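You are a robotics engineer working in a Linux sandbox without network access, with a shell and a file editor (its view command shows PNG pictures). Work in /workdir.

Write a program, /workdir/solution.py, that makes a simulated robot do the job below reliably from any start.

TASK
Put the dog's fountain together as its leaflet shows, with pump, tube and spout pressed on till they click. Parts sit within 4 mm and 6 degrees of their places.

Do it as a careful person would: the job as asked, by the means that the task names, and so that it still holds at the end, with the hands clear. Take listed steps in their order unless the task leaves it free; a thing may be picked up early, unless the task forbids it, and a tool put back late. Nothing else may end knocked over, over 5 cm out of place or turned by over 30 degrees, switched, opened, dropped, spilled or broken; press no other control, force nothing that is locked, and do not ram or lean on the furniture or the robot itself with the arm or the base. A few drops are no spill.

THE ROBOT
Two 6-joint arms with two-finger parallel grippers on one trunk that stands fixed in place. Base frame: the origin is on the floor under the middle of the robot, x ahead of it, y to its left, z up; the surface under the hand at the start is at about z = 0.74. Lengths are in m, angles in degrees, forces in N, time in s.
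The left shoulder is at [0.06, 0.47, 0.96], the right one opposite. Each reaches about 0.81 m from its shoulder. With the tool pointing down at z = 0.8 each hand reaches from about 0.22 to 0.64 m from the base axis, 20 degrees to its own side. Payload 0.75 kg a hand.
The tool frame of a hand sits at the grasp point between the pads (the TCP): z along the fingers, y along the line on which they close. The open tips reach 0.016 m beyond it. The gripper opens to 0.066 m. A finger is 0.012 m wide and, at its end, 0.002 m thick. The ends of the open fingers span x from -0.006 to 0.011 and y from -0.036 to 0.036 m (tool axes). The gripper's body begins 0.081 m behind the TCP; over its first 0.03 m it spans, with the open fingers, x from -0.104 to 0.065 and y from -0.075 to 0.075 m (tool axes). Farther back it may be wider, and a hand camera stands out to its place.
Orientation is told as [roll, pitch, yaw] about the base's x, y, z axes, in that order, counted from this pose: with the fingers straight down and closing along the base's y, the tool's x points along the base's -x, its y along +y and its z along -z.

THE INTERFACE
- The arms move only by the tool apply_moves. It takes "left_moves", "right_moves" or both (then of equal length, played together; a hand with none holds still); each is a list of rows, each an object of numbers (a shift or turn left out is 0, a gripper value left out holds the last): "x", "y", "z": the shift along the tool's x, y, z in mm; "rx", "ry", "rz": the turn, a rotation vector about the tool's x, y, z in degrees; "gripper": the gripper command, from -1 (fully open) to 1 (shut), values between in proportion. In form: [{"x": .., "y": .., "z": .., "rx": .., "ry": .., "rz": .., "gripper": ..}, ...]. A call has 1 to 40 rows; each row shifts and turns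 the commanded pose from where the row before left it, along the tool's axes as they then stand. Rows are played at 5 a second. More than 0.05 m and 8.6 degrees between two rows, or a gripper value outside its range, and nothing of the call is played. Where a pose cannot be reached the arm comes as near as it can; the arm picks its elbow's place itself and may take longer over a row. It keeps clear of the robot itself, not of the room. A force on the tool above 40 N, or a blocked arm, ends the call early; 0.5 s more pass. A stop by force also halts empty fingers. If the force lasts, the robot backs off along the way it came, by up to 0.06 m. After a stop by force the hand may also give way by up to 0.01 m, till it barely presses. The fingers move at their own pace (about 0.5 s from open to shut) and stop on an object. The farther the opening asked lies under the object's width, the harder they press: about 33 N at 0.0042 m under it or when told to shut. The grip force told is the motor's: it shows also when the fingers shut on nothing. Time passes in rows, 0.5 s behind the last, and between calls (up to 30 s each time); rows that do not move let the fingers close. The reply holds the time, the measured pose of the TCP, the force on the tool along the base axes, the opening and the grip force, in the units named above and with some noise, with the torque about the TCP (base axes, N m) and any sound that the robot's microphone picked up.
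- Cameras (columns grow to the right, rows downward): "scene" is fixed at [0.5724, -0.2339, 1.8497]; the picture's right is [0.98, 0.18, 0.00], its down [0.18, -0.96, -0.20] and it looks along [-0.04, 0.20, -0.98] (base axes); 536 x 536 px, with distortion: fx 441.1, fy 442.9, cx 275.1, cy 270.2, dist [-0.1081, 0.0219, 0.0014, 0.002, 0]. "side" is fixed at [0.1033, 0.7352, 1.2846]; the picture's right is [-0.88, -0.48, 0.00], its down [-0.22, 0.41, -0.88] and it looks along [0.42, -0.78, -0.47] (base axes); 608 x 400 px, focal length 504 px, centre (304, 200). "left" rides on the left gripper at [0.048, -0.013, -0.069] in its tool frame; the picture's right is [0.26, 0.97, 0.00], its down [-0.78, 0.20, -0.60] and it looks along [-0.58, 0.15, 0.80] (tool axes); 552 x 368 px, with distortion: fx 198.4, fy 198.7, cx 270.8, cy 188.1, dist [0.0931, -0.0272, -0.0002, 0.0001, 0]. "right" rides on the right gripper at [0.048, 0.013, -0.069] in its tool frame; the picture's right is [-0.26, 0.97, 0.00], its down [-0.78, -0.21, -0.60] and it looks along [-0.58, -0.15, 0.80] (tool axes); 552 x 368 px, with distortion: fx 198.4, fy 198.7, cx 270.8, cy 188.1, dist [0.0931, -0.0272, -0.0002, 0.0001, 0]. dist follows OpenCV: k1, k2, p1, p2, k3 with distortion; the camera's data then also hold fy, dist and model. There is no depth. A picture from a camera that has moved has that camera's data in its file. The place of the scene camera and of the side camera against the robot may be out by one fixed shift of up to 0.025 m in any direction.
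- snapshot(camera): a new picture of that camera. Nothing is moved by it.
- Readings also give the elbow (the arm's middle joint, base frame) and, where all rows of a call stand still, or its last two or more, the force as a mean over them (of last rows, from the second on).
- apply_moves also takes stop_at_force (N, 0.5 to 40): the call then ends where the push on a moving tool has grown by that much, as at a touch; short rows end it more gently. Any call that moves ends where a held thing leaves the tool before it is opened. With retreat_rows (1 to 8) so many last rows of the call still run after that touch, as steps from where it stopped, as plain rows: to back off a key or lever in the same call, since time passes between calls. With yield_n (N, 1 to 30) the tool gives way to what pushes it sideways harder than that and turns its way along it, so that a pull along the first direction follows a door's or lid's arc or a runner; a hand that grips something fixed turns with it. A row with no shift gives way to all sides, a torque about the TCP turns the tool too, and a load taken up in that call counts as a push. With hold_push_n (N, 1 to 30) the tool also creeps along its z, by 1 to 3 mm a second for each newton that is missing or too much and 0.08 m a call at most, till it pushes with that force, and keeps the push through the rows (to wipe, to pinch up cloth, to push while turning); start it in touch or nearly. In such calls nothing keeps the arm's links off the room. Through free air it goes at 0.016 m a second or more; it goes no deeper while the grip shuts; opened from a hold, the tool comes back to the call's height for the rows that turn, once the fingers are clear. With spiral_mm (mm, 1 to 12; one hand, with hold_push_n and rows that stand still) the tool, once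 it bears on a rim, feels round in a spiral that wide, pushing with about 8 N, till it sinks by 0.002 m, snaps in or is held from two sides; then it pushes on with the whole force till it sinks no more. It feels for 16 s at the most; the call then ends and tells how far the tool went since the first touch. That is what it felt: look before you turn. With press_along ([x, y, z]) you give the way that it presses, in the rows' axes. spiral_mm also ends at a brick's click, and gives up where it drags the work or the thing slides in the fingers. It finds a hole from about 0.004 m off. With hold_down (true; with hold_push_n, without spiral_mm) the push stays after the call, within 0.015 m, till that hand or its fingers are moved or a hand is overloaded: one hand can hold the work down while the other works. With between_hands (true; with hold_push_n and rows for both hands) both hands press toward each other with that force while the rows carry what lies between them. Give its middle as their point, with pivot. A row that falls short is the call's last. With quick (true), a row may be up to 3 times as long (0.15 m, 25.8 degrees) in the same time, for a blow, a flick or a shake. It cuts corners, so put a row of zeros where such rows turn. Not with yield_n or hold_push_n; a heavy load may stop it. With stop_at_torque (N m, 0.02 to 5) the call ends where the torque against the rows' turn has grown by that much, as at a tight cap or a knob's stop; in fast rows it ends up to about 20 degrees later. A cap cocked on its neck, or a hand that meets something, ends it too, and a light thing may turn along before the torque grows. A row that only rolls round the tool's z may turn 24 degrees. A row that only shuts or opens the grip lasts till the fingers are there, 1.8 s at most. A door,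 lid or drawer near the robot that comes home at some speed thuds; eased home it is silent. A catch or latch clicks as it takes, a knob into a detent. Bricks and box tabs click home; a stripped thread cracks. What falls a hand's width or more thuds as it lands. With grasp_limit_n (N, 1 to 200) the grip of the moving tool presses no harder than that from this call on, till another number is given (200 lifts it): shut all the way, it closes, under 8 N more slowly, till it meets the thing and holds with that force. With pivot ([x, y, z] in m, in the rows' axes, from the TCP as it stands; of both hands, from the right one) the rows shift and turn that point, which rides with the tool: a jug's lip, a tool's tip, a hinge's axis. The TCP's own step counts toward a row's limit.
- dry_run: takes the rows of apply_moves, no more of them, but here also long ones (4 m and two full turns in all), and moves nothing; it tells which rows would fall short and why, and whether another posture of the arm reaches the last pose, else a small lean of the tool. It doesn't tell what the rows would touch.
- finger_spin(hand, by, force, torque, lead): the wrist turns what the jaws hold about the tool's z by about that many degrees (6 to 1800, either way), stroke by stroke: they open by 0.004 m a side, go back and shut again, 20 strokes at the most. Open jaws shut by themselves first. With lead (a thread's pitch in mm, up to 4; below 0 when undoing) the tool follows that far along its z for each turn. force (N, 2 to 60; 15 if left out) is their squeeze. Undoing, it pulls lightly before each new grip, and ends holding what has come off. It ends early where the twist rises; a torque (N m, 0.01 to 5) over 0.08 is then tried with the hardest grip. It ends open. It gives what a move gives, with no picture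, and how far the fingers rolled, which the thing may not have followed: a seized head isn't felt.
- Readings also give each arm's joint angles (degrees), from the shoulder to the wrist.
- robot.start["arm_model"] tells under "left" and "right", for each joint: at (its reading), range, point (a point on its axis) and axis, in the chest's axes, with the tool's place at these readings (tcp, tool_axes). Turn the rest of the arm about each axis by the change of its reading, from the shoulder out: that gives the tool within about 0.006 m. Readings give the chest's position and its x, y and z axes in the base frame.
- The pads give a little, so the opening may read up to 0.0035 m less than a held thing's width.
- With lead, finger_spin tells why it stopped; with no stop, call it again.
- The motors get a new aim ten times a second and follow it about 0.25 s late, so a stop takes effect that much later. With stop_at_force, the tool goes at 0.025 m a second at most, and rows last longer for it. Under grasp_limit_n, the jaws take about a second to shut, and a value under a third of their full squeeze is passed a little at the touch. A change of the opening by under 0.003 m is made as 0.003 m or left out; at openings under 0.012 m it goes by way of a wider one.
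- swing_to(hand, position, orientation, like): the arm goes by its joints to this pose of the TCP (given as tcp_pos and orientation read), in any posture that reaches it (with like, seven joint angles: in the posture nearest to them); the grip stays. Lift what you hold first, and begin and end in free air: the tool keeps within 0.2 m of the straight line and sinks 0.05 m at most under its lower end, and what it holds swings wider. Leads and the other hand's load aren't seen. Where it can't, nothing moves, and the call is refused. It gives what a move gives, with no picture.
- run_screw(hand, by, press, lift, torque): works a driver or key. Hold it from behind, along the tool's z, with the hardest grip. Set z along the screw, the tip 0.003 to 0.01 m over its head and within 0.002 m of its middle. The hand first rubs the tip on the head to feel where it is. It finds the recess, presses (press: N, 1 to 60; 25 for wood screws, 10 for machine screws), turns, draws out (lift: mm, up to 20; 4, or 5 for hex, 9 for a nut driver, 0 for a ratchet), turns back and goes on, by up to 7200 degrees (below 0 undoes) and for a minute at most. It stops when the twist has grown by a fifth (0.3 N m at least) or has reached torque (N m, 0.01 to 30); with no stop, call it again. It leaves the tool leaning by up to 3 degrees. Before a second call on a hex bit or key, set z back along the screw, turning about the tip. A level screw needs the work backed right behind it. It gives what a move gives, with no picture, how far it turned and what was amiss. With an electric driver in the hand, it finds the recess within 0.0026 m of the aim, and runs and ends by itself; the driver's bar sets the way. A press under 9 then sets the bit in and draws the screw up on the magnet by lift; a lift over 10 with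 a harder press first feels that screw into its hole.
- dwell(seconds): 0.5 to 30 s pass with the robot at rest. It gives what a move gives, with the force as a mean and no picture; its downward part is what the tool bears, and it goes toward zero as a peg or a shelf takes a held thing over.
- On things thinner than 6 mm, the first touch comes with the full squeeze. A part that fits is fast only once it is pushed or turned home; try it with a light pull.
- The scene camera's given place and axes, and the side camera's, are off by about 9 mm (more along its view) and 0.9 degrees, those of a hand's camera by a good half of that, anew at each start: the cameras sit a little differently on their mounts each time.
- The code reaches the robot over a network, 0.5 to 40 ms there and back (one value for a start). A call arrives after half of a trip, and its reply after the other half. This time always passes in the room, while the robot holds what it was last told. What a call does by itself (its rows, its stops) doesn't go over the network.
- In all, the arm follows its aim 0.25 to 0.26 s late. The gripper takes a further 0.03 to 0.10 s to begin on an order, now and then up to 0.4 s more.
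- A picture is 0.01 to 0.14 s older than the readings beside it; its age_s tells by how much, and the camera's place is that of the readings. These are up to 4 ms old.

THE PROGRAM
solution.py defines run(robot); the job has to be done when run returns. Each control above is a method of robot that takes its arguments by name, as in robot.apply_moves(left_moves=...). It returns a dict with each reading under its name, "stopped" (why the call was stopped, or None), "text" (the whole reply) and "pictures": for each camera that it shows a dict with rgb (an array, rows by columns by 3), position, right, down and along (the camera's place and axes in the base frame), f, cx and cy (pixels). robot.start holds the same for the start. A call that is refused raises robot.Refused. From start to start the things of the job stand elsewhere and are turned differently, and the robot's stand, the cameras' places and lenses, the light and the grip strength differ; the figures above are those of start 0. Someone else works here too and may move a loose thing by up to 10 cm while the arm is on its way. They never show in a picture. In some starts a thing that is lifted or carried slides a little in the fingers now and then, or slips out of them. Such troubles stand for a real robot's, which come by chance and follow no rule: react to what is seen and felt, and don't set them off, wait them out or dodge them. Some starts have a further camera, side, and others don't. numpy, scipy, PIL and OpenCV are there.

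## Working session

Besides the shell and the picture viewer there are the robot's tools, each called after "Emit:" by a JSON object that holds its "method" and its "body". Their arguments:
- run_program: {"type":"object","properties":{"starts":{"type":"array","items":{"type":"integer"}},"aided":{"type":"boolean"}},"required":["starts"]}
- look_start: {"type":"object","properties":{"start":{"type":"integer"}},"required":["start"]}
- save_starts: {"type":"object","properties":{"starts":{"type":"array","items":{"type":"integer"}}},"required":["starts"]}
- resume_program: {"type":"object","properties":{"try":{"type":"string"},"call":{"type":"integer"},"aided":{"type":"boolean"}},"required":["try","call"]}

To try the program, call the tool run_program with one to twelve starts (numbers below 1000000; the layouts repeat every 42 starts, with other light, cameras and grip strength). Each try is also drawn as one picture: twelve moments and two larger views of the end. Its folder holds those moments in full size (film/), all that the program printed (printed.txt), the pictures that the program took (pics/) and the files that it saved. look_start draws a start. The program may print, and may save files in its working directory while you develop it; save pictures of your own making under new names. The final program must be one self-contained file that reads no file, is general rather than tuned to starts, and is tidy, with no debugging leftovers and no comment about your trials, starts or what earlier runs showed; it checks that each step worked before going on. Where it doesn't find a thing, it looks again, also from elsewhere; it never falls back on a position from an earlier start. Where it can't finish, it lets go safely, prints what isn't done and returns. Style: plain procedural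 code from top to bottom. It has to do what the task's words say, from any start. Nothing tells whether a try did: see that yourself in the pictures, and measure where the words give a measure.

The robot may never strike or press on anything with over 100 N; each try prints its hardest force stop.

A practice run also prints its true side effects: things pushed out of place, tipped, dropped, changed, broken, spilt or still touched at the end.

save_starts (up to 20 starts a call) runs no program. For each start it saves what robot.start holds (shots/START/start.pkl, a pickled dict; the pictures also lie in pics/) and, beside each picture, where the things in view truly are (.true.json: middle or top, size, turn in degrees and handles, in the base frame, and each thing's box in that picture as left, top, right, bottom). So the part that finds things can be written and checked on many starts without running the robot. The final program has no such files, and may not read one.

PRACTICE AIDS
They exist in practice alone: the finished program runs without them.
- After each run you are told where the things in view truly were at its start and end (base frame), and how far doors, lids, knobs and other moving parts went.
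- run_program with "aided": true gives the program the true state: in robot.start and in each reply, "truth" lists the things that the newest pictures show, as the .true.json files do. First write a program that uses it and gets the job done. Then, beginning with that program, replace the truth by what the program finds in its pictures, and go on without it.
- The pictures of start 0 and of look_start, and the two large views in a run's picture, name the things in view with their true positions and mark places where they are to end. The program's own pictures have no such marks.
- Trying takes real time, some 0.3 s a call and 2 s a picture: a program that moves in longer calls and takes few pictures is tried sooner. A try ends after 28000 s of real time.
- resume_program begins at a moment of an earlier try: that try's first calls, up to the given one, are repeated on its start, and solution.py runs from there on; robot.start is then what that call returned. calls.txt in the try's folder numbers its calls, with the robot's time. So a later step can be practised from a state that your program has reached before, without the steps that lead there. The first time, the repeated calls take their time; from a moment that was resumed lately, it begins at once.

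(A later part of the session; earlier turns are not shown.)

```bash
cd /workdir/work; cat src/p3*.py src/p4*.py src/p5*.py
```

```text
# ---------------------------------------------------------------- fitting shapes to pictures

SCATTER = np.random.default_rng(0).normal(size=(4000, 6)).clip(-3, 3) * 1.2


def project(view, points):
    """Pixels of points in the camera's frame."""
    k1, k2, p1, p2, k3 = view.distortion
    depth = np.maximum(points[..., 2], 1e-3)
    x, y = points[..., 0] / depth, points[..., 1] / depth
    r2 = np.minimum(x * x + y * y, 3.0)
    scale = 1 + r2 * (k1 + r2 * (k2 + r2 * k3))
    return np.stack([x * scale + 2 * p1 * x * y + p2 * (r2 + 2 * x * x),
                     y * scale + 2 * p2 * x * y + p1 * (r2 + 2 * y * y)], axis=-1) * view.focal + view.centre


def pixel_indices(view, pixels):
    rows, columns = view.covered.shape
    return (np.clip(pixels[..., 1] + 0.5, 0, rows - 1).astype(int), np.clip(pixels[..., 0] + 0.5, 0, columns - 1).astype(int))


def view_from(camera, picture):
    """A picture made ready for fitting: how dark, how blue and how red it is at each pixel."""
    rgb = cv2.GaussianBlur(picture["rgb"].astype(np.float32), (0, 0), 0.6)
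    grey = rgb.mean(2)
    level = cv2.GaussianBlur(grey, (0, 0), 3) + 70
    tones = np.dstack([-grey, (rgb[..., 2] - rgb[..., :2].mean(2)) * 1.3, (rgb[..., 0] - rgb[..., 1]) * 0.7])
    tones[..., 1:] *= (level / (grey + 70))[..., None]
    axes = squared(np.array([picture["right"], picture["down"], picture["along"]]).T)
    view = SimpleNamespace(camera=camera, rgb=rgb, tones=tones, level=level, given=pose_of(picture["position"], axes),
                           focal=np.array([picture["f"], picture.get("fy", picture["f"])]),
                           centre=np.array([picture["cx"], picture["cy"]]), distortion=picture.get("dist", np.zeros(5)),
                           grain=np.median(np.abs(tones[:, 2:] - tones[:, :-2]), axis=(0, 1)),
                           white=np.percentile(rgb[::3, ::3], 92, axis=(0, 1)), slopes={}, q=None)
    if camera in HANDS:
        view.q, view.width = world.arms[camera].q.copy(), world.arms[camera].width
    cover(view, 3)
    return view


def cover(view, margin):
    """Mark the picture's border and the pixels that the hand's own fingers take up."""
    covered = np.zeros(view.level.shape, np.uint8)
    if view.camera in HANDS and margin:
        for corners in apply(inverse(mount(view.camera)), finger_corners(view.width)):
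            for first, last in zip(corners[:-2], corners[1:]):
                pixels = project(view, np.linspace(first, last, 4).reshape(-1, 3)).clip(-3000, 3000)
                cv2.fillConvexPoly(covered, cv2.convexHull(np.round(pixels).astype(np.int32)), 1)
        covered = cv2.dilate(covered, np.ones((2 * margin + 1, 2 * margin + 1), np.uint8))
    view.covered = np.pad(covered[3:-3, 3:-3], 3, constant_values=1) > 0


def trace(view, edges, pose):
    """Pixels and normals of edge samples, and how far each moves along its normal for a step of the pose."""
    points = apply(pose, edges[:, 0])
    pixels = project(view, points)
    rates = (project(view, points[:, None] + 1e-5 * pose[:3, :3].T) - pixels[:, None]) / 1e-5
    along, side = np.einsum("nki,nij->knj", edges[:, 1:3], rates)
    normals = unit(along[:, ::-1] * [1, -1])
    normals *= np.where(np.sum(normals * side, axis=1) < 0, -1, 1)[:, None]
    shifts = np.einsum("nij,nj->ni", rates, normals)
    return pixels, normals, np.hstack([shifts, np.cross(edges[:, 0], shifts)])


def strength(changes, tones):
    """How much a change of the tones across an edge looks as it should."""
    return np.where(tones.any(-1), -np.sum(changes * tones, axis=-1), np.linalg.norm(changes, axis=-1))


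def nearest_edges(view, pixels, normals, tones, reach):
    """Offset along each normal to the best edge within reach, and how clear that edge is (0 to 1)."""
    offsets = np.arange(-reach - 1.5, reach + 1.6, 0.5)
    lines = pixels[:, None] + offsets[:, None] * normals[:, None]
    sideways = 1.3 * normals[:, None, ::-1] * [1, -1]
    values = sum(cv2.remap(view.tones, (lines + side * sideways).astype(np.float32), None, cv2.INTER_LINEAR,
                           borderMode=cv2.BORDER_REPLICATE) for side in (-1, 0, 1)) / 3
    power, offsets = strength(values[:, 4:] - values[:, :-4], tones[:, None]), offsets[2:-2]
    peaks = np.zeros(power.shape, bool)
    peaks[:, 1:-1] = (power[:, 1:-1] >= power[:, 2:]) & (power[:, 1:-1] > power[:, :-2])
    best = np.clip(np.argmax(peaks * power * np.exp(-(offsets / reach) ** 2), axis=1), 1, len(offsets) - 2)
    each = np.arange(len(best))
    before, top, after = power[each, best - 1], power[each, best], power[each, best + 1]
    offset = offsets[best] + 0.25 * np.clip((before - after) / np.minimum(before - 2 * top + after, -1e-6), -1, 1)
    faint = 1.5 * strength(-view.grain * np.where(tones.any(1)[:, None], tones, 1), tones)
    faint = faint + 0.015 * view.level[pixel_indices(view, pixels)]
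    free = ~view.covered[pixel_indices(view, pixels + offset[:, None] * normals)]
    return offset, peaks[each, best] * free * np.clip(top / faint - 0.8, 0, 1)


def search(view, edges, pose, spread, keep):
    """Try many steps of a pose, scattered by their covariance. Returns the best few and their coarseness in pixels."""
    edges = edges[::len(edges) // 130 + 1]
    pixels, normals, rates = trace(view, edges, pose)
    doubt = np.sqrt(np.mean(np.sum(rates @ spread * rates, axis=1)))
    blur = 1 if doubt < 9 else 2 if doubt < 18 else 4
    if blur not in view.slopes:
        smooth = cv2.GaussianBlur(view.tones, (0, 0), blur)
        view.slopes[blur] = np.stack(np.gradient(smooth, axis=(1, 0)), axis=-1) * (blur / view.level * ~view.covered)[..., None, None]
    steps = SCATTER[:int(np.clip(60 * (doubt / blur) ** 2, 60, len(SCATTER)))] @ np.linalg.cholesky(spread).T
    steps[0] = 0
    points = edges[:, 0] + steps[:, None, :3] + np.cross(steps[:, None, 3:], edges[:, 0])
    slopes = view.slopes[blur][pixel_indices(view, project(view, apply(pose, points)))]
    across = strength(np.einsum("cntk,nk->cnt", slopes, normals), edges[:, 3])
    along = np.abs(strength(np.einsum("cntk,nk->cnt", slopes, normals[:, ::-1] * [1, -1]), edges[:, 3]))
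    scores = np.mean((np.maximum(across, 0) - 0.5 * along) / (np.abs(across) + along + 0.025), axis=1)
    found = []
    for _ in range(keep):
        best = np.argmax(scores)
        found.append((scores[best], pose @ pose_from(steps[best])))
        scores[np.mean(np.abs((steps - steps[best]) @ rates.T), axis=1) < 1.5 * blur] = -1
    return [item for item in found if item[0] > max(0, 0.6 * found[0][0])], blur


def refine(view, edges, pose, guess, spread, blur):
    """Draw a pose onto the edges in the picture. Returns it with the share and the number of the samples
    that match, and with the information that the edges hold about it."""
    prior = np.linalg.inv(spread)
    leeway = max(1, 0.7 * MM * view.focal[0] / np.linalg.norm(pose[:3, 3]))   # what the shape's own errors make in pixels
    for reach in [reach * leeway for reach in (10, 7, 5, 3.5, 2.5, 2, 2) if reach <= 2 + 2 * blur]:
        pixels, normals, rates = trace(view, edges, pose)
        offsets, clear = nearest_edges(view, pixels, normals, edges[:, 3], reach)
        drift, step = step_from(inverse(guess) @ pose), np.zeros(6)
        for scale in (0.6, 0.4, 0.3, 0.3):
            weights = clear / (1 + ((offsets - rates @ step) / (scale * reach)) ** 2) ** 2
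            weights /= leeway ** 2
            information = rates.T * weights @ rates
            step = np.linalg.solve(information + prior, rates.T @ (weights * offsets) - prior @ drift)
        pose = pose @ pose_from(step)
    matched = np.sum(clear * np.exp(-((offsets - rates @ step) / leeway) ** 2))
    shown = np.sum(~view.covered[pixel_indices(view, pixels)])
    return SimpleNamespace(pose=pose, guess=guess, share=matched / (shown + 4), matched=matched, information=information)


def match(view, edges_at, guesses, spread, keep=3):
    """The best fit near any of the guessed poses in the camera's frame, or None if too little would show."""
    starts, fits = [], []
    for guess in guesses:
        edges = edges_at(guess)
        if np.sum(~view.covered[pixel_indices(view, project(view, apply(guess, edges[:, 0])))]) >= 12:
            found, blur = search(view, edges, guess, spread, 3)
            starts += [(score, pose, guess, edges, blur) for score, pose in found]
    for _, pose, guess, edges, blur in sorted(starts, key=lambda start: -start[0])[:keep]:
        fit = refine(view, edges, pose, guess, 4 * spread, blur)
        if gap_between(fit.pose, guess)[0] > 4 * MM and len(edges := edges_at(fit.pose)) >= 12:
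            fit = refine(view, edges, fit.pose, guess, 4 * spread, 1)
        fits.append(fit)
    return max(fits, key=lambda fit: fit.share * fit.matched ** 0.3, default=None)
# ---------------------------------------------------------------- what is where
#
# A stay is a thing at rest in one place: in the room, on the basin or in a hand. A sighting is its pose
# in one picture. All sightings together give the stays' poses and the errors of arms and cameras.

BOARD_TOP = 0.750
ARM_DOUBT = np.r_[np.array([1.2, 0.6, 0.6, 3, 3, 3]) * DEG,   # joints
                  np.array([7, 7, 3]) * MM,                   # shoulder's place
                  [4.5 * MM] * 3, [0.4 * DEG] * 3]            # camera on its mount
SCENE_DOUBT = np.r_[[18 * MM] * 3, [1.0 * DEG] * 3]
CAMERA_COLUMNS = {"left": np.arange(15), "right": np.arange(15, 30), "scene": np.arange(30, 36)}


def doubt(across, height, tilt, yaw):
    """Standard deviations of a pose, from mm and degrees."""
    return np.array([across * MM, across * MM, height * MM, tilt * DEG, tilt * DEG, yaw * DEG])


def mount(hand):
    """The hand's camera in the tool's frame."""
    return world.arms[hand].mount @ pose_from(world.arms[hand].error[9:])


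def camera_pose(view):
    if view.camera in HANDS:
        return tool_pose(view.camera, view.q) @ mount(view.camera)
    return view.given @ pose_from(world.scene_error)


def kind_of(name):
    return name.split()[-1]


def new_stay(name, pose, deviation, base=None):
    """From now on the thing is taken to be here; the pose is given in the frame of its base."""
    stay = SimpleNamespace(name=name, kind=kind_of(name), pose=pose, guess=pose, deviation=deviation, base=base, seen=False,
                           columns=36 + 6 * len(world.stays) + np.arange(6))
    world.stays.append(stay)
    world.parts[name] = stay
    world.spread = np.pad(world.spread, (0, 6))
    world.spread[stay.columns, stay.columns] = deviation ** 2
    return stay


def place_of(name):
    stay = world.parts[name]
    if stay.base is None:
        return stay.pose
    return (tool_pose(stay.base) if stay.base in HANDS else place_of(stay.base)) @ stay.pose


def predict(view, stay, carrier):
    """A stay's pose in a camera's frame, and its rates of change with the unknowns in the given columns."""
    hand, columns = view.camera, [CAMERA_COLUMNS[view.camera]]
    if hand in HANDS and (stay is None or stay.base == hand):
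        pose = inverse(mount(hand)) @ (np.eye(4) if stay is None else stay.pose)
        rates = [np.zeros((6, 9)), -adjoint(inverse(pose))]
    else:
        place = stay.pose if carrier is None else carrier.pose @ stay.pose
        pose, rates = inverse(camera_pose(view)) @ place, []
        if hand in HANDS:
            moves = np.hstack([jacobian(hand, view.q, np.zeros(3)), np.eye(6, 3)])
            rates.append(-adjoint(inverse(place)) @ moves)
        rates.append(-adjoint(inverse(pose)))
    if stay is not None:
        rates.append(np.eye(6))
        columns.append(stay.columns)
    if carrier is not None:
        rates.append(adjoint(inverse(stay.pose)))
        columns.append(carrier.columns)
    return pose, np.hstack(rates), np.concatenate(columns)


def carrier_of(stay):
    return world.parts.get(stay.base)


def record(view, stay, fit):
    """Keep a sighting, trusted no further than the shapes and the arm's model deserve."""
    size = SHAPES[stay.kind].half.min() if stay else 0.03
    ray = inverse(fit.pose)[:3, 3]
    noise = np.diag(np.r_[[0.3 * MM if view.camera in HANDS else 1.5 * MM] * 3, [0.1 * DEG + 0.3 * MM / size] * 3] ** 2)
    noise[:3, :3] += np.outer(ray, ray) * ((0.3 * MM + 0.2 * np.linalg.norm(ray) / view.focal[0]) / size) ** 2
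    information = np.linalg.solve(np.eye(6) + fit.information @ noise, fit.information)
    world.sightings.append(SimpleNamespace(view=SimpleNamespace(camera=view.camera, q=view.q, given=view.given), stay=stay,
                                           carrier=stay and carrier_of(stay), pose=fit.pose, information=information))


def solve(rounds=3):
    """Least squares over all sightings; one that disagrees with the rest counts for less."""
    for number in range(rounds):
        errors = [world.arms[hand].error for hand in HANDS] + [world.scene_error]
        weights = np.concatenate([ARM_DOUBT, ARM_DOUBT, SCENE_DOUBT] + [stay.deviation for stay in world.stays]) ** -2
        pull = -weights * np.concatenate(errors + [step_from(inverse(stay.guess) @ stay.pose) for stay in world.stays])
        normal = np.diag(weights)
        for sighting in world.sightings:
            pose, rates, columns = predict(sighting.view, sighting.stay, sighting.carrier)
            miss = step_from(inverse(pose) @ sighting.pose)
            fresh = not hasattr(sighting, "trust")
            sighting.trust = 1 if fresh else 1 / (1 + miss @ sighting.information @ miss / 20)
            weighted = sighting.trust * rates.T @ sighting.information
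            normal[np.ix_(columns, columns)] += weighted @ rates
            pull[columns] += weighted @ miss
        step = np.linalg.solve(normal, pull)
        for error, columns in zip(errors, CAMERA_COLUMNS.values()):
            error += step[columns]
        for stay in world.stays:
            stay.pose = stay.pose @ pose_from(step[stay.columns])
    world.spread = np.linalg.inv(normal)


def shown_edges(view, name, pose):
    """The edges of a thing at this pose in the camera's frame that no other thing hides."""
    eye = inverse(pose)[:3, 3]
    edges = edges_of(kind_of(name), eye)
    if name == "ring" and name in world.parts and (stay := world.parts[name]).base in HANDS:
        # Nipped by the jaws, the ring is an oval.
        outward = unit(edges[:, 0] * [1, 1, 0])
        edges[:, 0] += outward * (0.12 - 0.42 * (outward @ stay.pose[1, :3])[:, None] ** 2) * (0.0565 - world.arms[stay.base].width)
    edges = edges[apply(pose, edges[:, 0])[:, 2] > 0.015]
    for other, stay in world.parts.items():
        if other not in (name, "board", "peg"):
            frame = inverse(place_of(other)) @ (place_of(name) if {name, other} <= {"basin", *world.done} else camera_pose(view) @ pose)
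            edges = edges[~blocked(stay.kind, apply(frame, edges[:, 0]), apply(frame, eye), 0.5 * MM)]
    return edges


def sight(view, name, slack=doubt(0.7, 0.7, 0.4, 0.4)):
    """Look for a thing near where it should be; returns the fit if it is there."""
    stay = world.parts[name]
    guess, rates, columns = predict(view, stay, carrier_of(stay))
    spread = rates @ world.spread[np.ix_(columns, columns)] @ rates.T
    if SHAPES[stay.kind].round:
        spread[5] = spread[:, 5] = 0
    fit = match(view, lambda pose: shown_edges(view, name, pose), [guess], spread + np.diag(slack ** 2))
    if fit:
        miss = step_from(inverse(guess) @ fit.pose)
        fit.surprise = miss @ np.linalg.solve(np.eye(6) + fit.information @ (spread + np.diag(doubt(0.7, 1, 1, 0.5) ** 2)), fit.information) @ miss
    return fit if fit and fit.share > 0.45 else None


def sight_fingers(view):
    """The fingers show where the camera sits on the hand."""
    guess, rates, columns = predict(view, None, None)
    spread = rates @ world.spread[np.ix_(columns, columns)] @ rates.T + np.diag(doubt(0.3, 0.3, 0.2, 0.2) ** 2)
    cover(view, 0)
    fit = match(view, lambda pose: finger_edges(view.width), [guess], spread)
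    if fit and fit.share > 0.5:
        record(view, None, fit)
        solve()
    view.slopes.clear()
    cover(view, 3)
    return fit


def start_knowledge(start):
    world.arms = {hand: SimpleNamespace(error=np.zeros(15), trim=np.zeros((2, 6)), forward=np.ones(6, bool)) for hand in HANDS}
    world.scene_error, world.clicks, world.done = np.zeros(6), 0, []
    world.parts, world.stays, world.sightings, world.refuted = {}, [], [], []
    world.spread = np.diag(np.r_[ARM_DOUBT, ARM_DOUBT, SCENE_DOUBT] ** 2)
    take_readings(start)
    for hand, arm in world.arms.items():
        picture = start["pictures"][hand]
        axes = squared(np.array([picture["right"], picture["down"], picture["along"]]).T)
        arm.mount = inverse(tool_pose(hand)) @ pose_of(picture["position"], axes)
# ---------------------------------------------------------------- finding things

PARTS = ("basin", "tray", "plate", "ring", "cap", "first filter", "second filter", "pump", "tube")
GROUND = np.stack(np.meshgrid(np.arange(0.17, 0.72, 0.002), np.arange(-0.76, 0.66, 0.002), indexing="ij"), axis=-1)
# What stands out from above: its tone, its radius and its height.
SPOTS = {"basin": [(BLUE, 0.03, 0.07)], "tray": [(DARK, 0.009, 0.02)], "plate": [(DARK, 0.009, 0.02)],
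         "filter": [(DARK, 0.026, 0.012)], "pump": [(DARK, 0.02, 0.02)], "ring": [(BLUE, 0.03, 0.015)],
         "cap": [(BLUE, 0.02, 0.018)], "tube": [(DARK, 0.005, 0.075), (BLUE, 0.01, 0.05)]}
# The least and the most brightness and blueness of each part, against the white in the picture.
COLOURS = {"basin": (0.15, 1.1, -0.03, 0.6), "tray": (0.4, 2, -0.2, 0.2), "plate": (0.3, 2, -0.2, 0.2),
           "filter": (0.05, 0.42, -0.15, 0.2), "pump": (0.1, 0.6, -0.15, 0.2), "ring": (0.15, 0.7, 0.22, 0.9),
           "cap": (0.3, 1.1, 0.25, 0.9), "tube": (0.38, 2, -0.22, 0.15), "board": (0, 9, -1, 1)}
# How a round part may lie when it has fallen over: its tilt and the height of its middle.
FALLEN = {"tube": (90 * DEG, 0.008), "pump": (90 * DEG, 0.02), "cap": (50 * DEG, 0.012), "ring": (20 * DEG, 0.01),
          "filter": (15 * DEG, 0.007)}


def top_view(view, height):
    """The tones as seen from straight above at this height, and where the picture has any."""
    points = apply(inverse(camera_pose(view)), np.dstack([GROUND, np.full(GROUND.shape[:2], BOARD_TOP + height)]))
    pixels = project(view, points)
    shown = ~view.covered[pixel_indices(view, pixels)] & (np.linalg.norm(points[..., :2], axis=-1) < 1.5 * points[..., 2])
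    return cv2.remap(view.tones, pixels.astype(np.float32), None, cv2.INTER_LINEAR, borderMode=cv2.BORDER_REPLICATE), shown


def right_colour(view, kind, pose):
    where = pixel_indices(view, project(view, apply(pose, SHAPES[kind].flesh)))
    if view.covered[where].all():
        return True
    red, green, blue = np.median(view.rgb[where][~view.covered[where]], axis=0) / view.white
    darkest, brightest, least, most = COLOURS[kind]
    return darkest < (red + green + blue) / 3 < brightest and least < (blue - red) / (blue + red + 1e-6) < most


def best_fit(view, name, groups, deviation):
    """The best fit of the right colour, from one search near each group of guessed poses."""
    camera = inverse(camera_pose(view))
    fits = [match(view, lambda pose: shown_edges(view, name, pose), [camera @ guess for guess in group], np.diag(deviation ** 2))
            for group in groups]
    return max((fit for fit in fits if fit and right_colour(view, kind_of(name), fit.pose)),
               key=lambda fit: fit.share * fit.matched ** 0.1, default=None)


def resting(kind, pose):
    """What to expect of a loose part that is seen at this pose: its pose and the doubt about it."""
    if kind == "board" or tilt_of(pose) < 12 * DEG and beyond_footprint("board", place_of("board"), pose[:3, 3]) < -10 * MM:
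        return pose_of([pose[0, 3], pose[1, 3], BOARD_TOP], about_z(yaw_of(pose))), doubt(50, 0.3, 0.2, 20)
    return pose, doubt(50, 7, 12, 20)


def adopt(view, name, fit):
    """Take a fit for the thing's new place. A fitted part takes the basin along, turned as little as may be."""
    pose = camera_pose(view) @ fit.pose
    if name in ("basin", *world.done) and name in world.parts:
        flip = pose_of(0, about_z(np.pi * (gap_between(pose, place_of(name))[1] > np.pi / 2)))
        moved = pose @ flip @ inverse(place_of(name)) @ place_of("basin")
        new_stay("basin", resting("basin", moved)[0], doubt(6, 0.3, 0.2, 3))
    else:
        record(view, new_stay(name, *resting(kind_of(name), pose)), fit)
        solve()


def find_board(view):
    tones, shown = top_view(view, 0)
    bright = shown & (tones[..., 0] < 0.55 * np.percentile(tones[shown][:, 0], 20))
    yellow = np.clip(128 + 200 * tones[..., 1] / np.minimum(tones[..., 0], -1), 108, 255).astype(np.uint8)
    limit = cv2.threshold(yellow[bright], 0, 255, cv2.THRESH_OTSU)[0]
    beige = cv2.morphologyEx((bright & (yellow > limit)).astype(np.uint8), cv2.MORPH_OPEN, np.ones((5, 5), np.uint8))
    cover_of_board = cv2.boxFilter(beige.astype(np.float32), -1, (430, 165), borderType=cv2.BORDER_CONSTANT)
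    x, y = GROUND[np.unravel_index(np.argmax(cover_of_board), beige.shape)]
    groups = [[pose_of([x, y + shift, BOARD_TOP], about_z(yaw * DEG)) for yaw in (-4, 0, 4)] for shift in (-0.04, 0, 0.04)]
    fit = best_fit(view, "board", groups, doubt(15, 12, 0.1, 2))
    if fit and fit.share > 0.2:
        adopt(view, "board", fit)
        return fit


def rim_contrast(channel):
    """How much bluer it is just inside than just outside of the basin's outline, in the best of all turns."""
    patch = GROUND[:151, :151] - GROUND[75, 75]
    outlines = [beyond_footprint("basin", pose_of(0, about_z(yaw * DEG)), patch) for yaw in range(0, 180, 8)]
    return np.max([cv2.filter2D(channel, -1, -np.sign(outline) * (np.abs(outline) < 0.012)) for outline in outlines], axis=0)


def blob_contrast(channel, radius):
    """How much a round patch stands out from all sides; an edge counts for little."""
    along_x, along_y = np.gradient(cv2.GaussianBlur(channel, (0, 0), 0.7 * radius / 0.002))
    (xx, xy), yy = np.gradient(along_x), np.gradient(along_y, axis=1)
    return -(xx + yy) - 0.7 * np.hypot(xx - yy, 2 * xy)


def spots(view, name, floor):
    """Places where something stands out as this part would, and where no other part is."""
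    free = beyond_footprint("board", place_of("board"), GROUND) < 0.06
    for other, stay in world.parts.items():
        if other not in (name, "board", "peg", "basin" * (name in world.done)) and stay.base is None and tilt_of(stay.pose) < 30 * DEG:
            free &= beyond_footprint(stay.kind, stay.pose, GROUND) > 4 * MM
    for kind, place in world.refuted:
        if kind == kind_of(name):
            free &= np.linalg.norm(GROUND - place[:2], axis=-1) > 0.02
    for tone, radius, height in SPOTS[kind_of(name)]:
        tones, shown = top_view(view, floor + height)
        channel = tones @ tone.astype(np.float32)
        if name == "basin":
            contrast = rim_contrast(np.clip(channel, 0, 25) * shown)
        else:
            contrast = blob_contrast(channel, radius)
        peaks = free & shown & (contrast >= cv2.dilate(contrast, np.ones((int(radius / 0.002) + 5,) * 2, np.uint8)))
        yield from GROUND[peaks][np.argsort(-contrast[peaks])[:3 if name == "basin" else 8]]


def find(view, name):
    """Search the whole picture for a part, upright or fallen over."""
    kind = kind_of(name)
    floor = world.parts[name].pose[2, 3] if name in world.done else 0
    form, places = SHAPES[kind], list(spots(view, name, floor))
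    yaws = [0] if form.round else np.arange(0, 180, 12) * DEG
    groups = [[pose_of([x, y, BOARD_TOP + floor], about_z(yaw)) for yaw in yaws] for x, y in places]
    fit = best_fit(view, name, groups, doubt(8 if kind == "basin" else 6, 3, 0.5, 0.01 if form.round else 4))
    if kind in FALLEN and not (fit and fit.share > 0.56):
        tilt, height = FALLEN[kind]
        groups = [[pose_of([x, y, BOARD_TOP + height], about_z(yaw * DEG) @ about_y(tilt)) @ pose_of([0, 0, -form.height / 2])
                   for yaw in range(0, 360, 20)] for x, y in places]
        fallen = best_fit(view, name, groups, doubt(5, 6, 5, 0.01))
        if fallen and fallen.share > (fit.share if fit else 0.45) + 0.08:
            fit = fallen
    if fit and fit.share > 0.45:
        adopt(view, name, fit)
        return fit
```

```bash
cd /workdir/work; cat src/p6*.py src/p7*.py src/p8*.py
```

```text
# ---------------------------------------------------------------- getting about

def held_by(hand):
    return next((name for name, stay in world.parts.items() if stay.base == hand), None)


def corners_of(name):
    return apply(place_of(name), SHAPES[kind_of(name)].hull)


def safe_height(hand):
    """The height of the TCP from which hand and load pass over everything."""
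    load = held_by(hand)
    top = max([BOARD_TOP + SHAPES["tube"].height] + [corners_of(name)[:, 2].max() for name in world.parts if name != load])
    hang = tool_pose(hand)[2, 3] - corners_of(load)[:, 2].min() if load else 0
    return top + max(hang, TIP) + 0.03


def rise(hand):
    now = tool_pose(hand)
    if now[2, 3] < safe_height(hand) - 8 * MM:
        glide(hand, raised(now, safe_height(hand) - now[2, 3]), 0.02)


def travel(hand, goal):
    """Up, across with the joints turning evenly, and down to the goal."""
    rise(hand)
    first, last = tool_pose(hand), within_reach(hand, raised(goal, max(0, safe_height(hand) - goal[2, 3])))
    start, end = world.arms[hand].q, joints_for(hand, last)
    count = int(max(gap_between(first, last)[0] / 0.035, np.abs(end - start).max() / (6 * DEG))) + 1
    poses = []
    for share in np.arange(1, count + 1) / count:
        pose = tool_pose(hand, start + share * (end - start))
        poses.append(within_reach(hand, raised(pose, first[2, 3] + share * (last[2, 3] - first[2, 3]) - pose[2, 3])))
    follow(hand, poses)
    if last[2, 3] > goal[2, 3]:
        glide(hand, goal, 0.02)


def park(hand):
    """Out of the way of the other arm and of the scene camera."""
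    heading = np.sign(SHOULDER[hand][1]) * 25 * DEG
    pose = pose_of(SHOULDER[hand] + about_z(heading) @ [0.25, 0, 0.02], hand_axes(heading))
    if gap_between(tool_pose(hand), pose)[0] > 0.06:
        travel(hand, pose)


def take_turn(hand):
    park(HANDS[1 - HANDS.index(hand)])


def viewpoint(hand, point, spin, lean, distance=0.24):
    """A pose from which the hand's camera sees a point clear of the fingers."""
    axes = hand_axes(bearing(hand, point) + spin * DEG, lean * DEG)
    pose = pose_of(point - axes @ (distance * unit(np.array([-0.22, 0, 1])) + mount(hand)[:3, 3]), axes)
    return within_reach(hand, raised(pose, max(0, safe_height(hand) + 0.01 - pose[2, 3])))


def distance_from(hand, point):
    return np.linalg.norm(np.asarray(point)[..., :2] - SHOULDER[hand][:2], axis=-1)
# ---------------------------------------------------------------- planning

def fitting(mate, seat, entries, grip, width, reach, relay, clicks=False, sides=(0,)):
    """How a part goes onto its mate, all in mm: the height of its foot above the basin's, the heights above
    that at which it enters something, the height and width at which it is held, how far beyond the arm's
    easy reach it can be fitted, and the cost of setting it down on the way."""
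    return SimpleNamespace(mate=mate, seats=[pose_of([x * MM, 0, seat * MM]) for x in sides], entries=np.array(entries) * MM,
                           grip=grip * MM, width=width * MM, reach=reach * MM, relay=relay, clicks=clicks)


FITTINGS = {"pump": fitting("basin", 6, [4], 19, 39.8, 65, 1.5, clicks=True),
            "ring": fitting("pump", 11, [25], 15, 57.6, 65, 1.5),
            "tube": fitting("pump", 36, [10], 42, 16, 115, 5, clicks=True),
            "tray": fitting("tube", 46, [66, 29], 19, 29.5, 115, 3),
            "filter": fitting("tray", 50.4, [3.5], 13.5, 52, 115, 1.5, sides=(-56, 56)),
            "plate": fitting("tube", 68, [44, 7], 22, 31.5, 125, 3),
            "cap": fitting("tube", 102, [10], 20, 41.5, 125, 1.5, clicks=True)}
ORDER = ("pump", "ring", "tube", "tray", "first filter", "second filter", "plate", "cap")
EASY_REACH = 0.58
PINCH = np.array([2, 0, 8]) * MM                     # the middle of the fingertips' faces, in the tool's frame
HAND_BOXES = (((-27, 27), (-80, 80), (-99, -71)), ((40, 67), (-30, 30), (-88, -61)),
              ((-125, -45), (-35, 35), (-140, -92)), ((-40, 40), (-40, 40), (-200, -110)))
HAND_BODY = np.concatenate([np.stack(np.meshgrid(*[np.linspace(low, high, (high - low) // 18 + 2) for low, high in box]), -1).reshape(-1, 3)
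                            for box in HAND_BOXES]) * MM
HEADINGS = np.arange(0, 360, 10) * DEG


def opening_for(name):
    return 0.035 if name == "basin" else min(OPEN, FITTINGS[kind_of(name)].width + 0.018)


def hand_points(width):
    corners = finger_corners(width)
    rings = np.concatenate([corners, (corners + np.roll(corners, 1, axis=2)) / 2], axis=2)
    return np.concatenate([np.linspace(rings[:, :-1], rings[:, 1:], 4, endpoint=False).reshape(-1, 3), HAND_BODY])


def layout(name, pose):
    """Where everything is if this thing is at that pose."""
    carried = {other: pose @ stay.pose for other, stay in world.parts.items() if stay.base == name}
    return {**{other: place_of(other) for other in world.parts}, **carried, name: pose}


def clearance(tools, width, places):
    """The least gap between the hand at each of these poses and the things in their places."""
    points = np.einsum("nij,pj->npi", tools[:, :3, :3], hand_points(width)) + tools[:, None, :3, 3]
    gaps = points[..., 2] - (BOARD_TOP - 0.01)
    for name, pose in places.items():
        form, local = SHAPES[kind_of(name)], apply(inverse(pose), points)
        near = (np.abs(local[..., 0]) < form.half[0] + 0.015) & (np.abs(local[..., 1]) < form.half[1] + 0.015)
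        near &= local[..., 2] < form.height + 0.015
        gaps[near] = np.minimum(gaps[near], distance_to(kind_of(name), local[near]))
    return gaps.min(1)


def effort(hand, tool):
    """How awkward a pose is for an arm, which must also be able to come to it from above."""
    lean = np.arccos(np.clip(-tool[2, 2], -1, 1))
    if lean > 58 * DEG or np.linalg.norm(tool[:3, 3] - HAND_LENGTH * tool[:3, 2] - SHOULDER[hand]) > REACH + 0.02:
        return np.inf
    if not (reachable(hand, tool) and reachable(hand, raised(tool, 0.05))):
        return np.inf
    q = joints_for(hand, tool)
    return (max(0, stretch(hand, tool) - 0.55) / 0.04) ** 2 + (lean / (30 * DEG)) ** 2 + (q[5] / (110 * DEG)) ** 2 + (q[3] / (50 * DEG)) ** 2


def grasp_costs(hand, name, pose, grasps):
    """The cost of each way to hold a thing at this pose; a grasp is the tool's pose in the thing's frame."""
    tools = pose @ grasps.reshape(-1, 4, 4)
    costs = np.array([effort(hand, tool) for tool in tools])
    if (able := np.isfinite(costs)).any():
        gaps = clearance(tools[able], opening_for(name), layout(name, pose))
        costs[able] += np.where(gaps > 1.5 * MM, (np.maximum(0, 9 * MM - gaps) / (4 * MM)) ** 2, np.inf)
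    return costs.reshape(grasps.shape[:-2])


def grasp_at(point, heading, lean):
    return pose_of(point, hand_axes(heading, lean)) @ pose_of(-PINCH)


def grasps_of(name, pose):
    """By heading and lean. The jaws close across the part's axis."""
    leans = np.arange(-20, 56, 5) if tilt_of(pose) < 10 * DEG else np.arange(-180, 180, 5)
    return np.array([[grasp_at([0, 0, FITTINGS[kind_of(name)].grip], heading, lean * DEG) for lean in leans] for heading in HEADINGS])


def plan_move(name, source, target):
    """The easiest way to take a part from one pose to another in one hand, or None."""
    grasps, plans = grasps_of(name, source), []
    for hand in HANDS:
        taking = grasp_costs(hand, name, source, grasps)
        if np.isfinite(taking).any():
            giving = grasp_costs(hand, name, target, grasps)
            costs = taking + (giving.min(0) if SHAPES[kind_of(name)].round else np.minimum(giving, np.roll(giving, len(HEADINGS) // 2, 0)))
            best = np.unravel_index(np.argmin(costs), costs.shape)
            plans.append(SimpleNamespace(hand=hand, grasp=grasps[best], target=target, cost=costs[best]))
    return min((plan for plan in plans if np.isfinite(plan.cost)), key=lambda plan: plan.cost, default=None)


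def free_seats(name):
    taken = [world.parts[other].pose for other in world.done if kind_of(other) == kind_of(name)]
    return [seat for seat in FITTINGS[kind_of(name)].seats if all(gap_between(seat, pose)[0] > 0.03 for pose in taken)]


def plan_fitting(name, source):
    """The easiest way from a pose into a free seat, or None."""
    plans = [plan_move(name, source, place_of("basin") @ seat) for seat in free_seats(name)]
    return min(filter(None, plans), key=lambda plan: plan.cost, default=None)


def plan_release(hand, name, targets):
    """Of these poses for the part in a hand and their like turns, the easiest; or None."""
    turns = [pose_of(0, about_z(yaw)) for yaw in (HEADINGS if SHAPES[kind_of(name)].round else (0, np.pi))]
    grasps = np.array(turns) @ inverse(world.parts[name].pose)
    costs = np.array([grasp_costs(hand, name, target, grasps) for target in targets])
    target, best = np.unravel_index(np.argmin(costs), costs.shape)
    return targets[target] @ turns[best] if np.isfinite(costs.min()) else None


def room_at(name, places, yaw):
    """The gap that an upright thing would leave to all others at each of these places."""
    form = SHAPES[kind_of(name)]
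    gaps = np.full(places.shape[:-1], 0.1)
    for other, stay in world.parts.items():
        if other not in (name, "board") and stay.base is None:
            offsets = corners_of(other)[:, :2] - places[..., None, :]
            gaps = np.minimum(gaps, beyond_footprint(kind_of(name), pose_of(0, about_z(yaw)), offsets).min(-1))
            gaps = np.minimum(gaps, beyond_footprint(stay.kind, stay.pose, places) - form.half.min())
    return gaps


def strain(distance, kind):
    """A rough cost of working on a part at this distance from the shoulder."""
    share = np.maximum(distance - EASY_REACH, 0) / FITTINGS[kind].reach
    return 3 * share ** 2 + 40 * np.maximum(share - 1, 0)


def plan_relay(name):
    """The easiest way to a free place on the board from which the part can then be fitted, or None."""
    kind, source, places = kind_of(name), place_of(name), GROUND[::8, ::8].reshape(-1, 2)
    form = SHAPES[kind]
    places = places[beyond_footprint("board", place_of("board"), places) < -min(form.half[0] + 0.015, 0.05)]
    first = min(HANDS, key=lambda hand: distance_from(hand, source[:3, 3]))
    rough = np.min([strain(distance_from(hand, places), "pump") + strain(distance_from(hand, place_of("basin")[:3, 3]), kind) for hand in HANDS], axis=0)
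    rough += strain(distance_from(first, places), "cap") + np.linalg.norm(places - source[:2, 3], axis=1)
    choices = []
    for yaw in [0] if form.round else np.arange(0, 180, 20) * DEG:
        room = room_at(name, places, yaw)
        costs = np.where(room > 0.012, rough + (np.maximum(0, 0.06 - room) / 0.03) ** 2, np.inf)
        for _ in range(6 if form.round else 1):
            best = np.argmin(costs)
            choices.append((costs[best], pose_of([*places[best], BOARD_TOP], about_z(yaw))))
            costs[np.linalg.norm(places - places[best], axis=1) < 0.04] = np.inf
    plans = []
    for cost, spot in sorted(choices, key=lambda choice: choice[0]):
        if np.isfinite(cost) and (plan := plan_move(name, source, spot)) and (onward := plan_fitting(name, spot)):
            plan.cost += onward.cost
            plans.append(plan)
            if len(plans) == (2 if form.round else 5):
                break
    return min(plans, key=lambda plan: plan.cost, default=None)


def basin_costs(places, yaw, names):
    """A rough cost of fitting these parts with the basin at each of the places."""
    total = (np.maximum(0, 0.04 - room_at("basin", places, yaw)) / 0.035) ** 2
    for name in names:
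        kind, source = kind_of(name), place_of(name)[:3, 3]
        for seat in FITTINGS[kind].seats:
            away = {hand: distance_from(hand, places + (about_z(yaw) @ seat[:3, 3])[:2]) for hand in HANDS}
            ways = [strain(np.maximum(away[hand], distance_from(hand, source)), kind) for hand in HANDS]
            ways += [strain(away[hand], kind) + FITTINGS[kind].relay for hand in HANDS]
            total += np.min(ways, axis=0) / len(FITTINGS[kind].seats)
    return total


def basin_grasps():
    """Pinches of the basin's wall."""
    x, y = SHAPES["basin"].half - 2 * MM
    walls = [([along, side * y, 0.062], 0) for side in (-1, 1) for along in (-0.05, 0, 0.05)]
    walls += [([side * x, along, 0.062], 90) for side in (-1, 1) for along in (-0.03, 0, 0.03)]
    return np.array([grasp_at(point, (heading + flip) * DEG, lean * DEG)
                     for point, heading in walls for flip in (0, 180) for lean in (-10, 0, 10, 20, 30)])


def plan_shift(names, gain):
    """A slide of the basin to where these parts are easier to fit, if one is worth that much; else None."""
    now = place_of("basin")
    shifts = np.stack(np.meshgrid(*[np.arange(-0.2, 0.201, 0.01)] * 2), -1).reshape(-1, 2)
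    shifts = shifts[beyond_footprint("board", place_of("board"), now[:2, 3] + shifts) < -0.04]
    present = basin_costs(now[None, :2, 3], yaw_of(now), names)[0]
    least_room = min(0.012, room_at("basin", now[None, :2, 3], yaw_of(now))[0] - MM)
    choices = []
    for swing in np.arange(-45, 46, 15) * DEG:
        costs = basin_costs(now[:2, 3] + shifts, yaw_of(now) + swing, names) + 3 * np.linalg.norm(shifts, axis=1) + 0.7 * abs(swing)
        free = np.flatnonzero(costs < present - gain)
        for share in np.linspace(1, 0.1, 10):
            free = free[room_at("basin", now[:2, 3] + share * shifts[free], yaw_of(now) + share * swing) > (0.012 if share == 1 else least_room)]
        choices += [(costs[i], pose_of(now[:3, 3] + [*shifts[i], 0], about_z(swing) @ now[:3, :3])) for i in free]
    grasps = basin_grasps()
    off_middle = np.abs(grasps @ np.r_[PINCH, 1])[:, :2].min(1)
    taking = {hand: grasp_costs(hand, "basin", now, grasps) + off_middle / 0.05 for hand in HANDS}
    for _, target in sorted(choices, key=lambda choice: choice[0])[:150]:
        plans = []
        for hand in HANDS:
            if len(able := np.flatnonzero(np.isfinite(taking[hand]))):
                costs = taking[hand][able] + grasp_costs(hand, "basin", target, grasps[able])
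                plans.append(SimpleNamespace(hand=hand, grasp=grasps[able[np.argmin(costs)]], target=target, cost=costs.min()))
        if plans and np.isfinite((plan := min(plans, key=lambda plan: plan.cost)).cost):
            return plan
    return None
# ---------------------------------------------------------------- looking

def picture(camera):
    return view_from(camera, world.robot.snapshot(camera=camera)["pictures"][camera])


def is_expected(fit):
    return fit is not None and fit.surprise < 25


def loosen(name):
    """Allow for a thing having shifted a little since it was last seen."""
    stay = world.parts[name]
    if stay.base is None:
        pose, deviation = resting(stay.kind, stay.pose)
        new_stay(name, pose, np.r_[8 * MM, 8 * MM, deviation[2:5], 4 * DEG])
    else:
        new_stay(name, stay.pose, doubt(3, 4, 7, 4), stay.base)


def look(hand, *wanted, fingers=False):
    """Learn from all that a hand's camera shows. Returns whether it shows the wanted things."""
    view = picture(hand)
    if fingers:
        sight_fingers(view)
    eye, missing = camera_pose(view)[:3, 3], set(wanted)
    names = [name for name in PARTS if name in world.parts and world.parts[name].base in (None, "basin", hand)]
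    for name in sorted(names, key=lambda name: np.linalg.norm(place_of(name)[:3, 3] - eye) ** 2 / SHAPES[kind_of(name)].half[0]):
        before, fit = dict(world.parts), sight(view, name)
        stay = world.parts[name]
        if name in wanted and not is_expected(fit):
            loosen("basin" if name in world.done else name)
            fit = sight(view, name)
        if is_expected(fit) and fit.matched > 15 and (stay.seen or stay.base or right_colour(view, stay.kind, fit.pose)):
            record(view, world.parts[name], fit)
            world.parts["basin" if name in world.done else name].seen = True
            missing.discard(name)
            if fingers or name in wanted:
                solve(2)
        else:
            world.parts = before
    solve(2)
    world.view = view
    return not missing


def look_at(hand, name, spin=0, lean=15, **options):
    take_turn(hand)
    travel(hand, viewpoint(hand, place_of(name)[:3, 3], spin, lean))
    return look(hand, name, **options)


def nearest_hand(name):
    return min(HANDS, key=lambda hand: distance_from(hand, place_of(name)[:3, 3]))


def fountain_top():
    """The large part by which the fountain shows from above."""
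    return next((name for name in ("plate", "tray") if name in world.done), "basin")


def loose_parts():
    """The fountain as far as it is built, and the parts that are neither fitted nor in a hand."""
    return [fountain_top()] + [name for name in PARTS[1:] if name not in world.parts or world.parts[name].base is None]


def overlook():
    """With both arms out of the way, bring the loose parts' places up to date from the scene camera."""
    for hand in HANDS:
        park(hand)
    view = picture("scene")
    if "board" not in world.parts and not find_board(view):
        raise Trouble("the board is not in sight")
    gone = [name for name in loose_parts() if name not in world.parts or not is_expected(sight(view, name))]
    former = {name: world.parts.pop(name) for name in gone if name != fountain_top() and name in world.parts}
    for name in gone:
        if not find(view, name) and name in former:
            world.parts[name] = former[name]
            former[name].seen = False


def sweep(name):
    """Search for a part with the hands' cameras, all along the board."""
    for y in (0.3, 0.1, -0.1, -0.3):
        hand = HANDS[y < 0]
        take_turn(hand)
        for x in (-0.08, 0.08):
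            travel(hand, viewpoint(hand, apply(place_of("board"), [x, y, 0]), 0, 10, 0.3))
            if find(picture(hand), name):
                return True
    return False


def survey():
    """Make sure of where every loose part is: found from above and seen from near by."""
    overlook()
    for name in loose_parts():
        for _ in range(4):
            if name not in world.parts and not sweep(name):
                raise Trouble(f"the {name} is not in sight")
            hand = nearest_hand(name)
            fountain = name == fountain_top()
            if world.parts["basin" if fountain else name].seen or look_at(hand, name) or look_at(hand, name, 40, 25) or fountain:
                break
            world.refuted.append((kind_of(name), world.parts.pop(name).pose[:3, 3]))
            overlook()
        if name not in world.parts:
            raise Trouble(f"the {name} is not in sight")
    world.refuted.clear()


def get_bearings():
    """Learn each arm's errors by looking at a large part from several sides."""
    overlook()
    for hand in HANDS:
        large = [name for name in ("tray", "plate", "basin") if name in world.parts]
        if not large:
            raise Trouble("the fountain's parts are not in sight")
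        name = min(large, key=lambda name: distance_from(hand, place_of(name)[:3, 3]))
        for spin, lean in ((0, 15), (70, 0), (-45, 30)):
            look_at(hand, name, spin, lean, fingers=True)
        take_turn(hand)
        travel(hand, viewpoint(hand, apply(place_of("board"), [-0.06, 0, 0]), 0, 15))
        look(hand)
```

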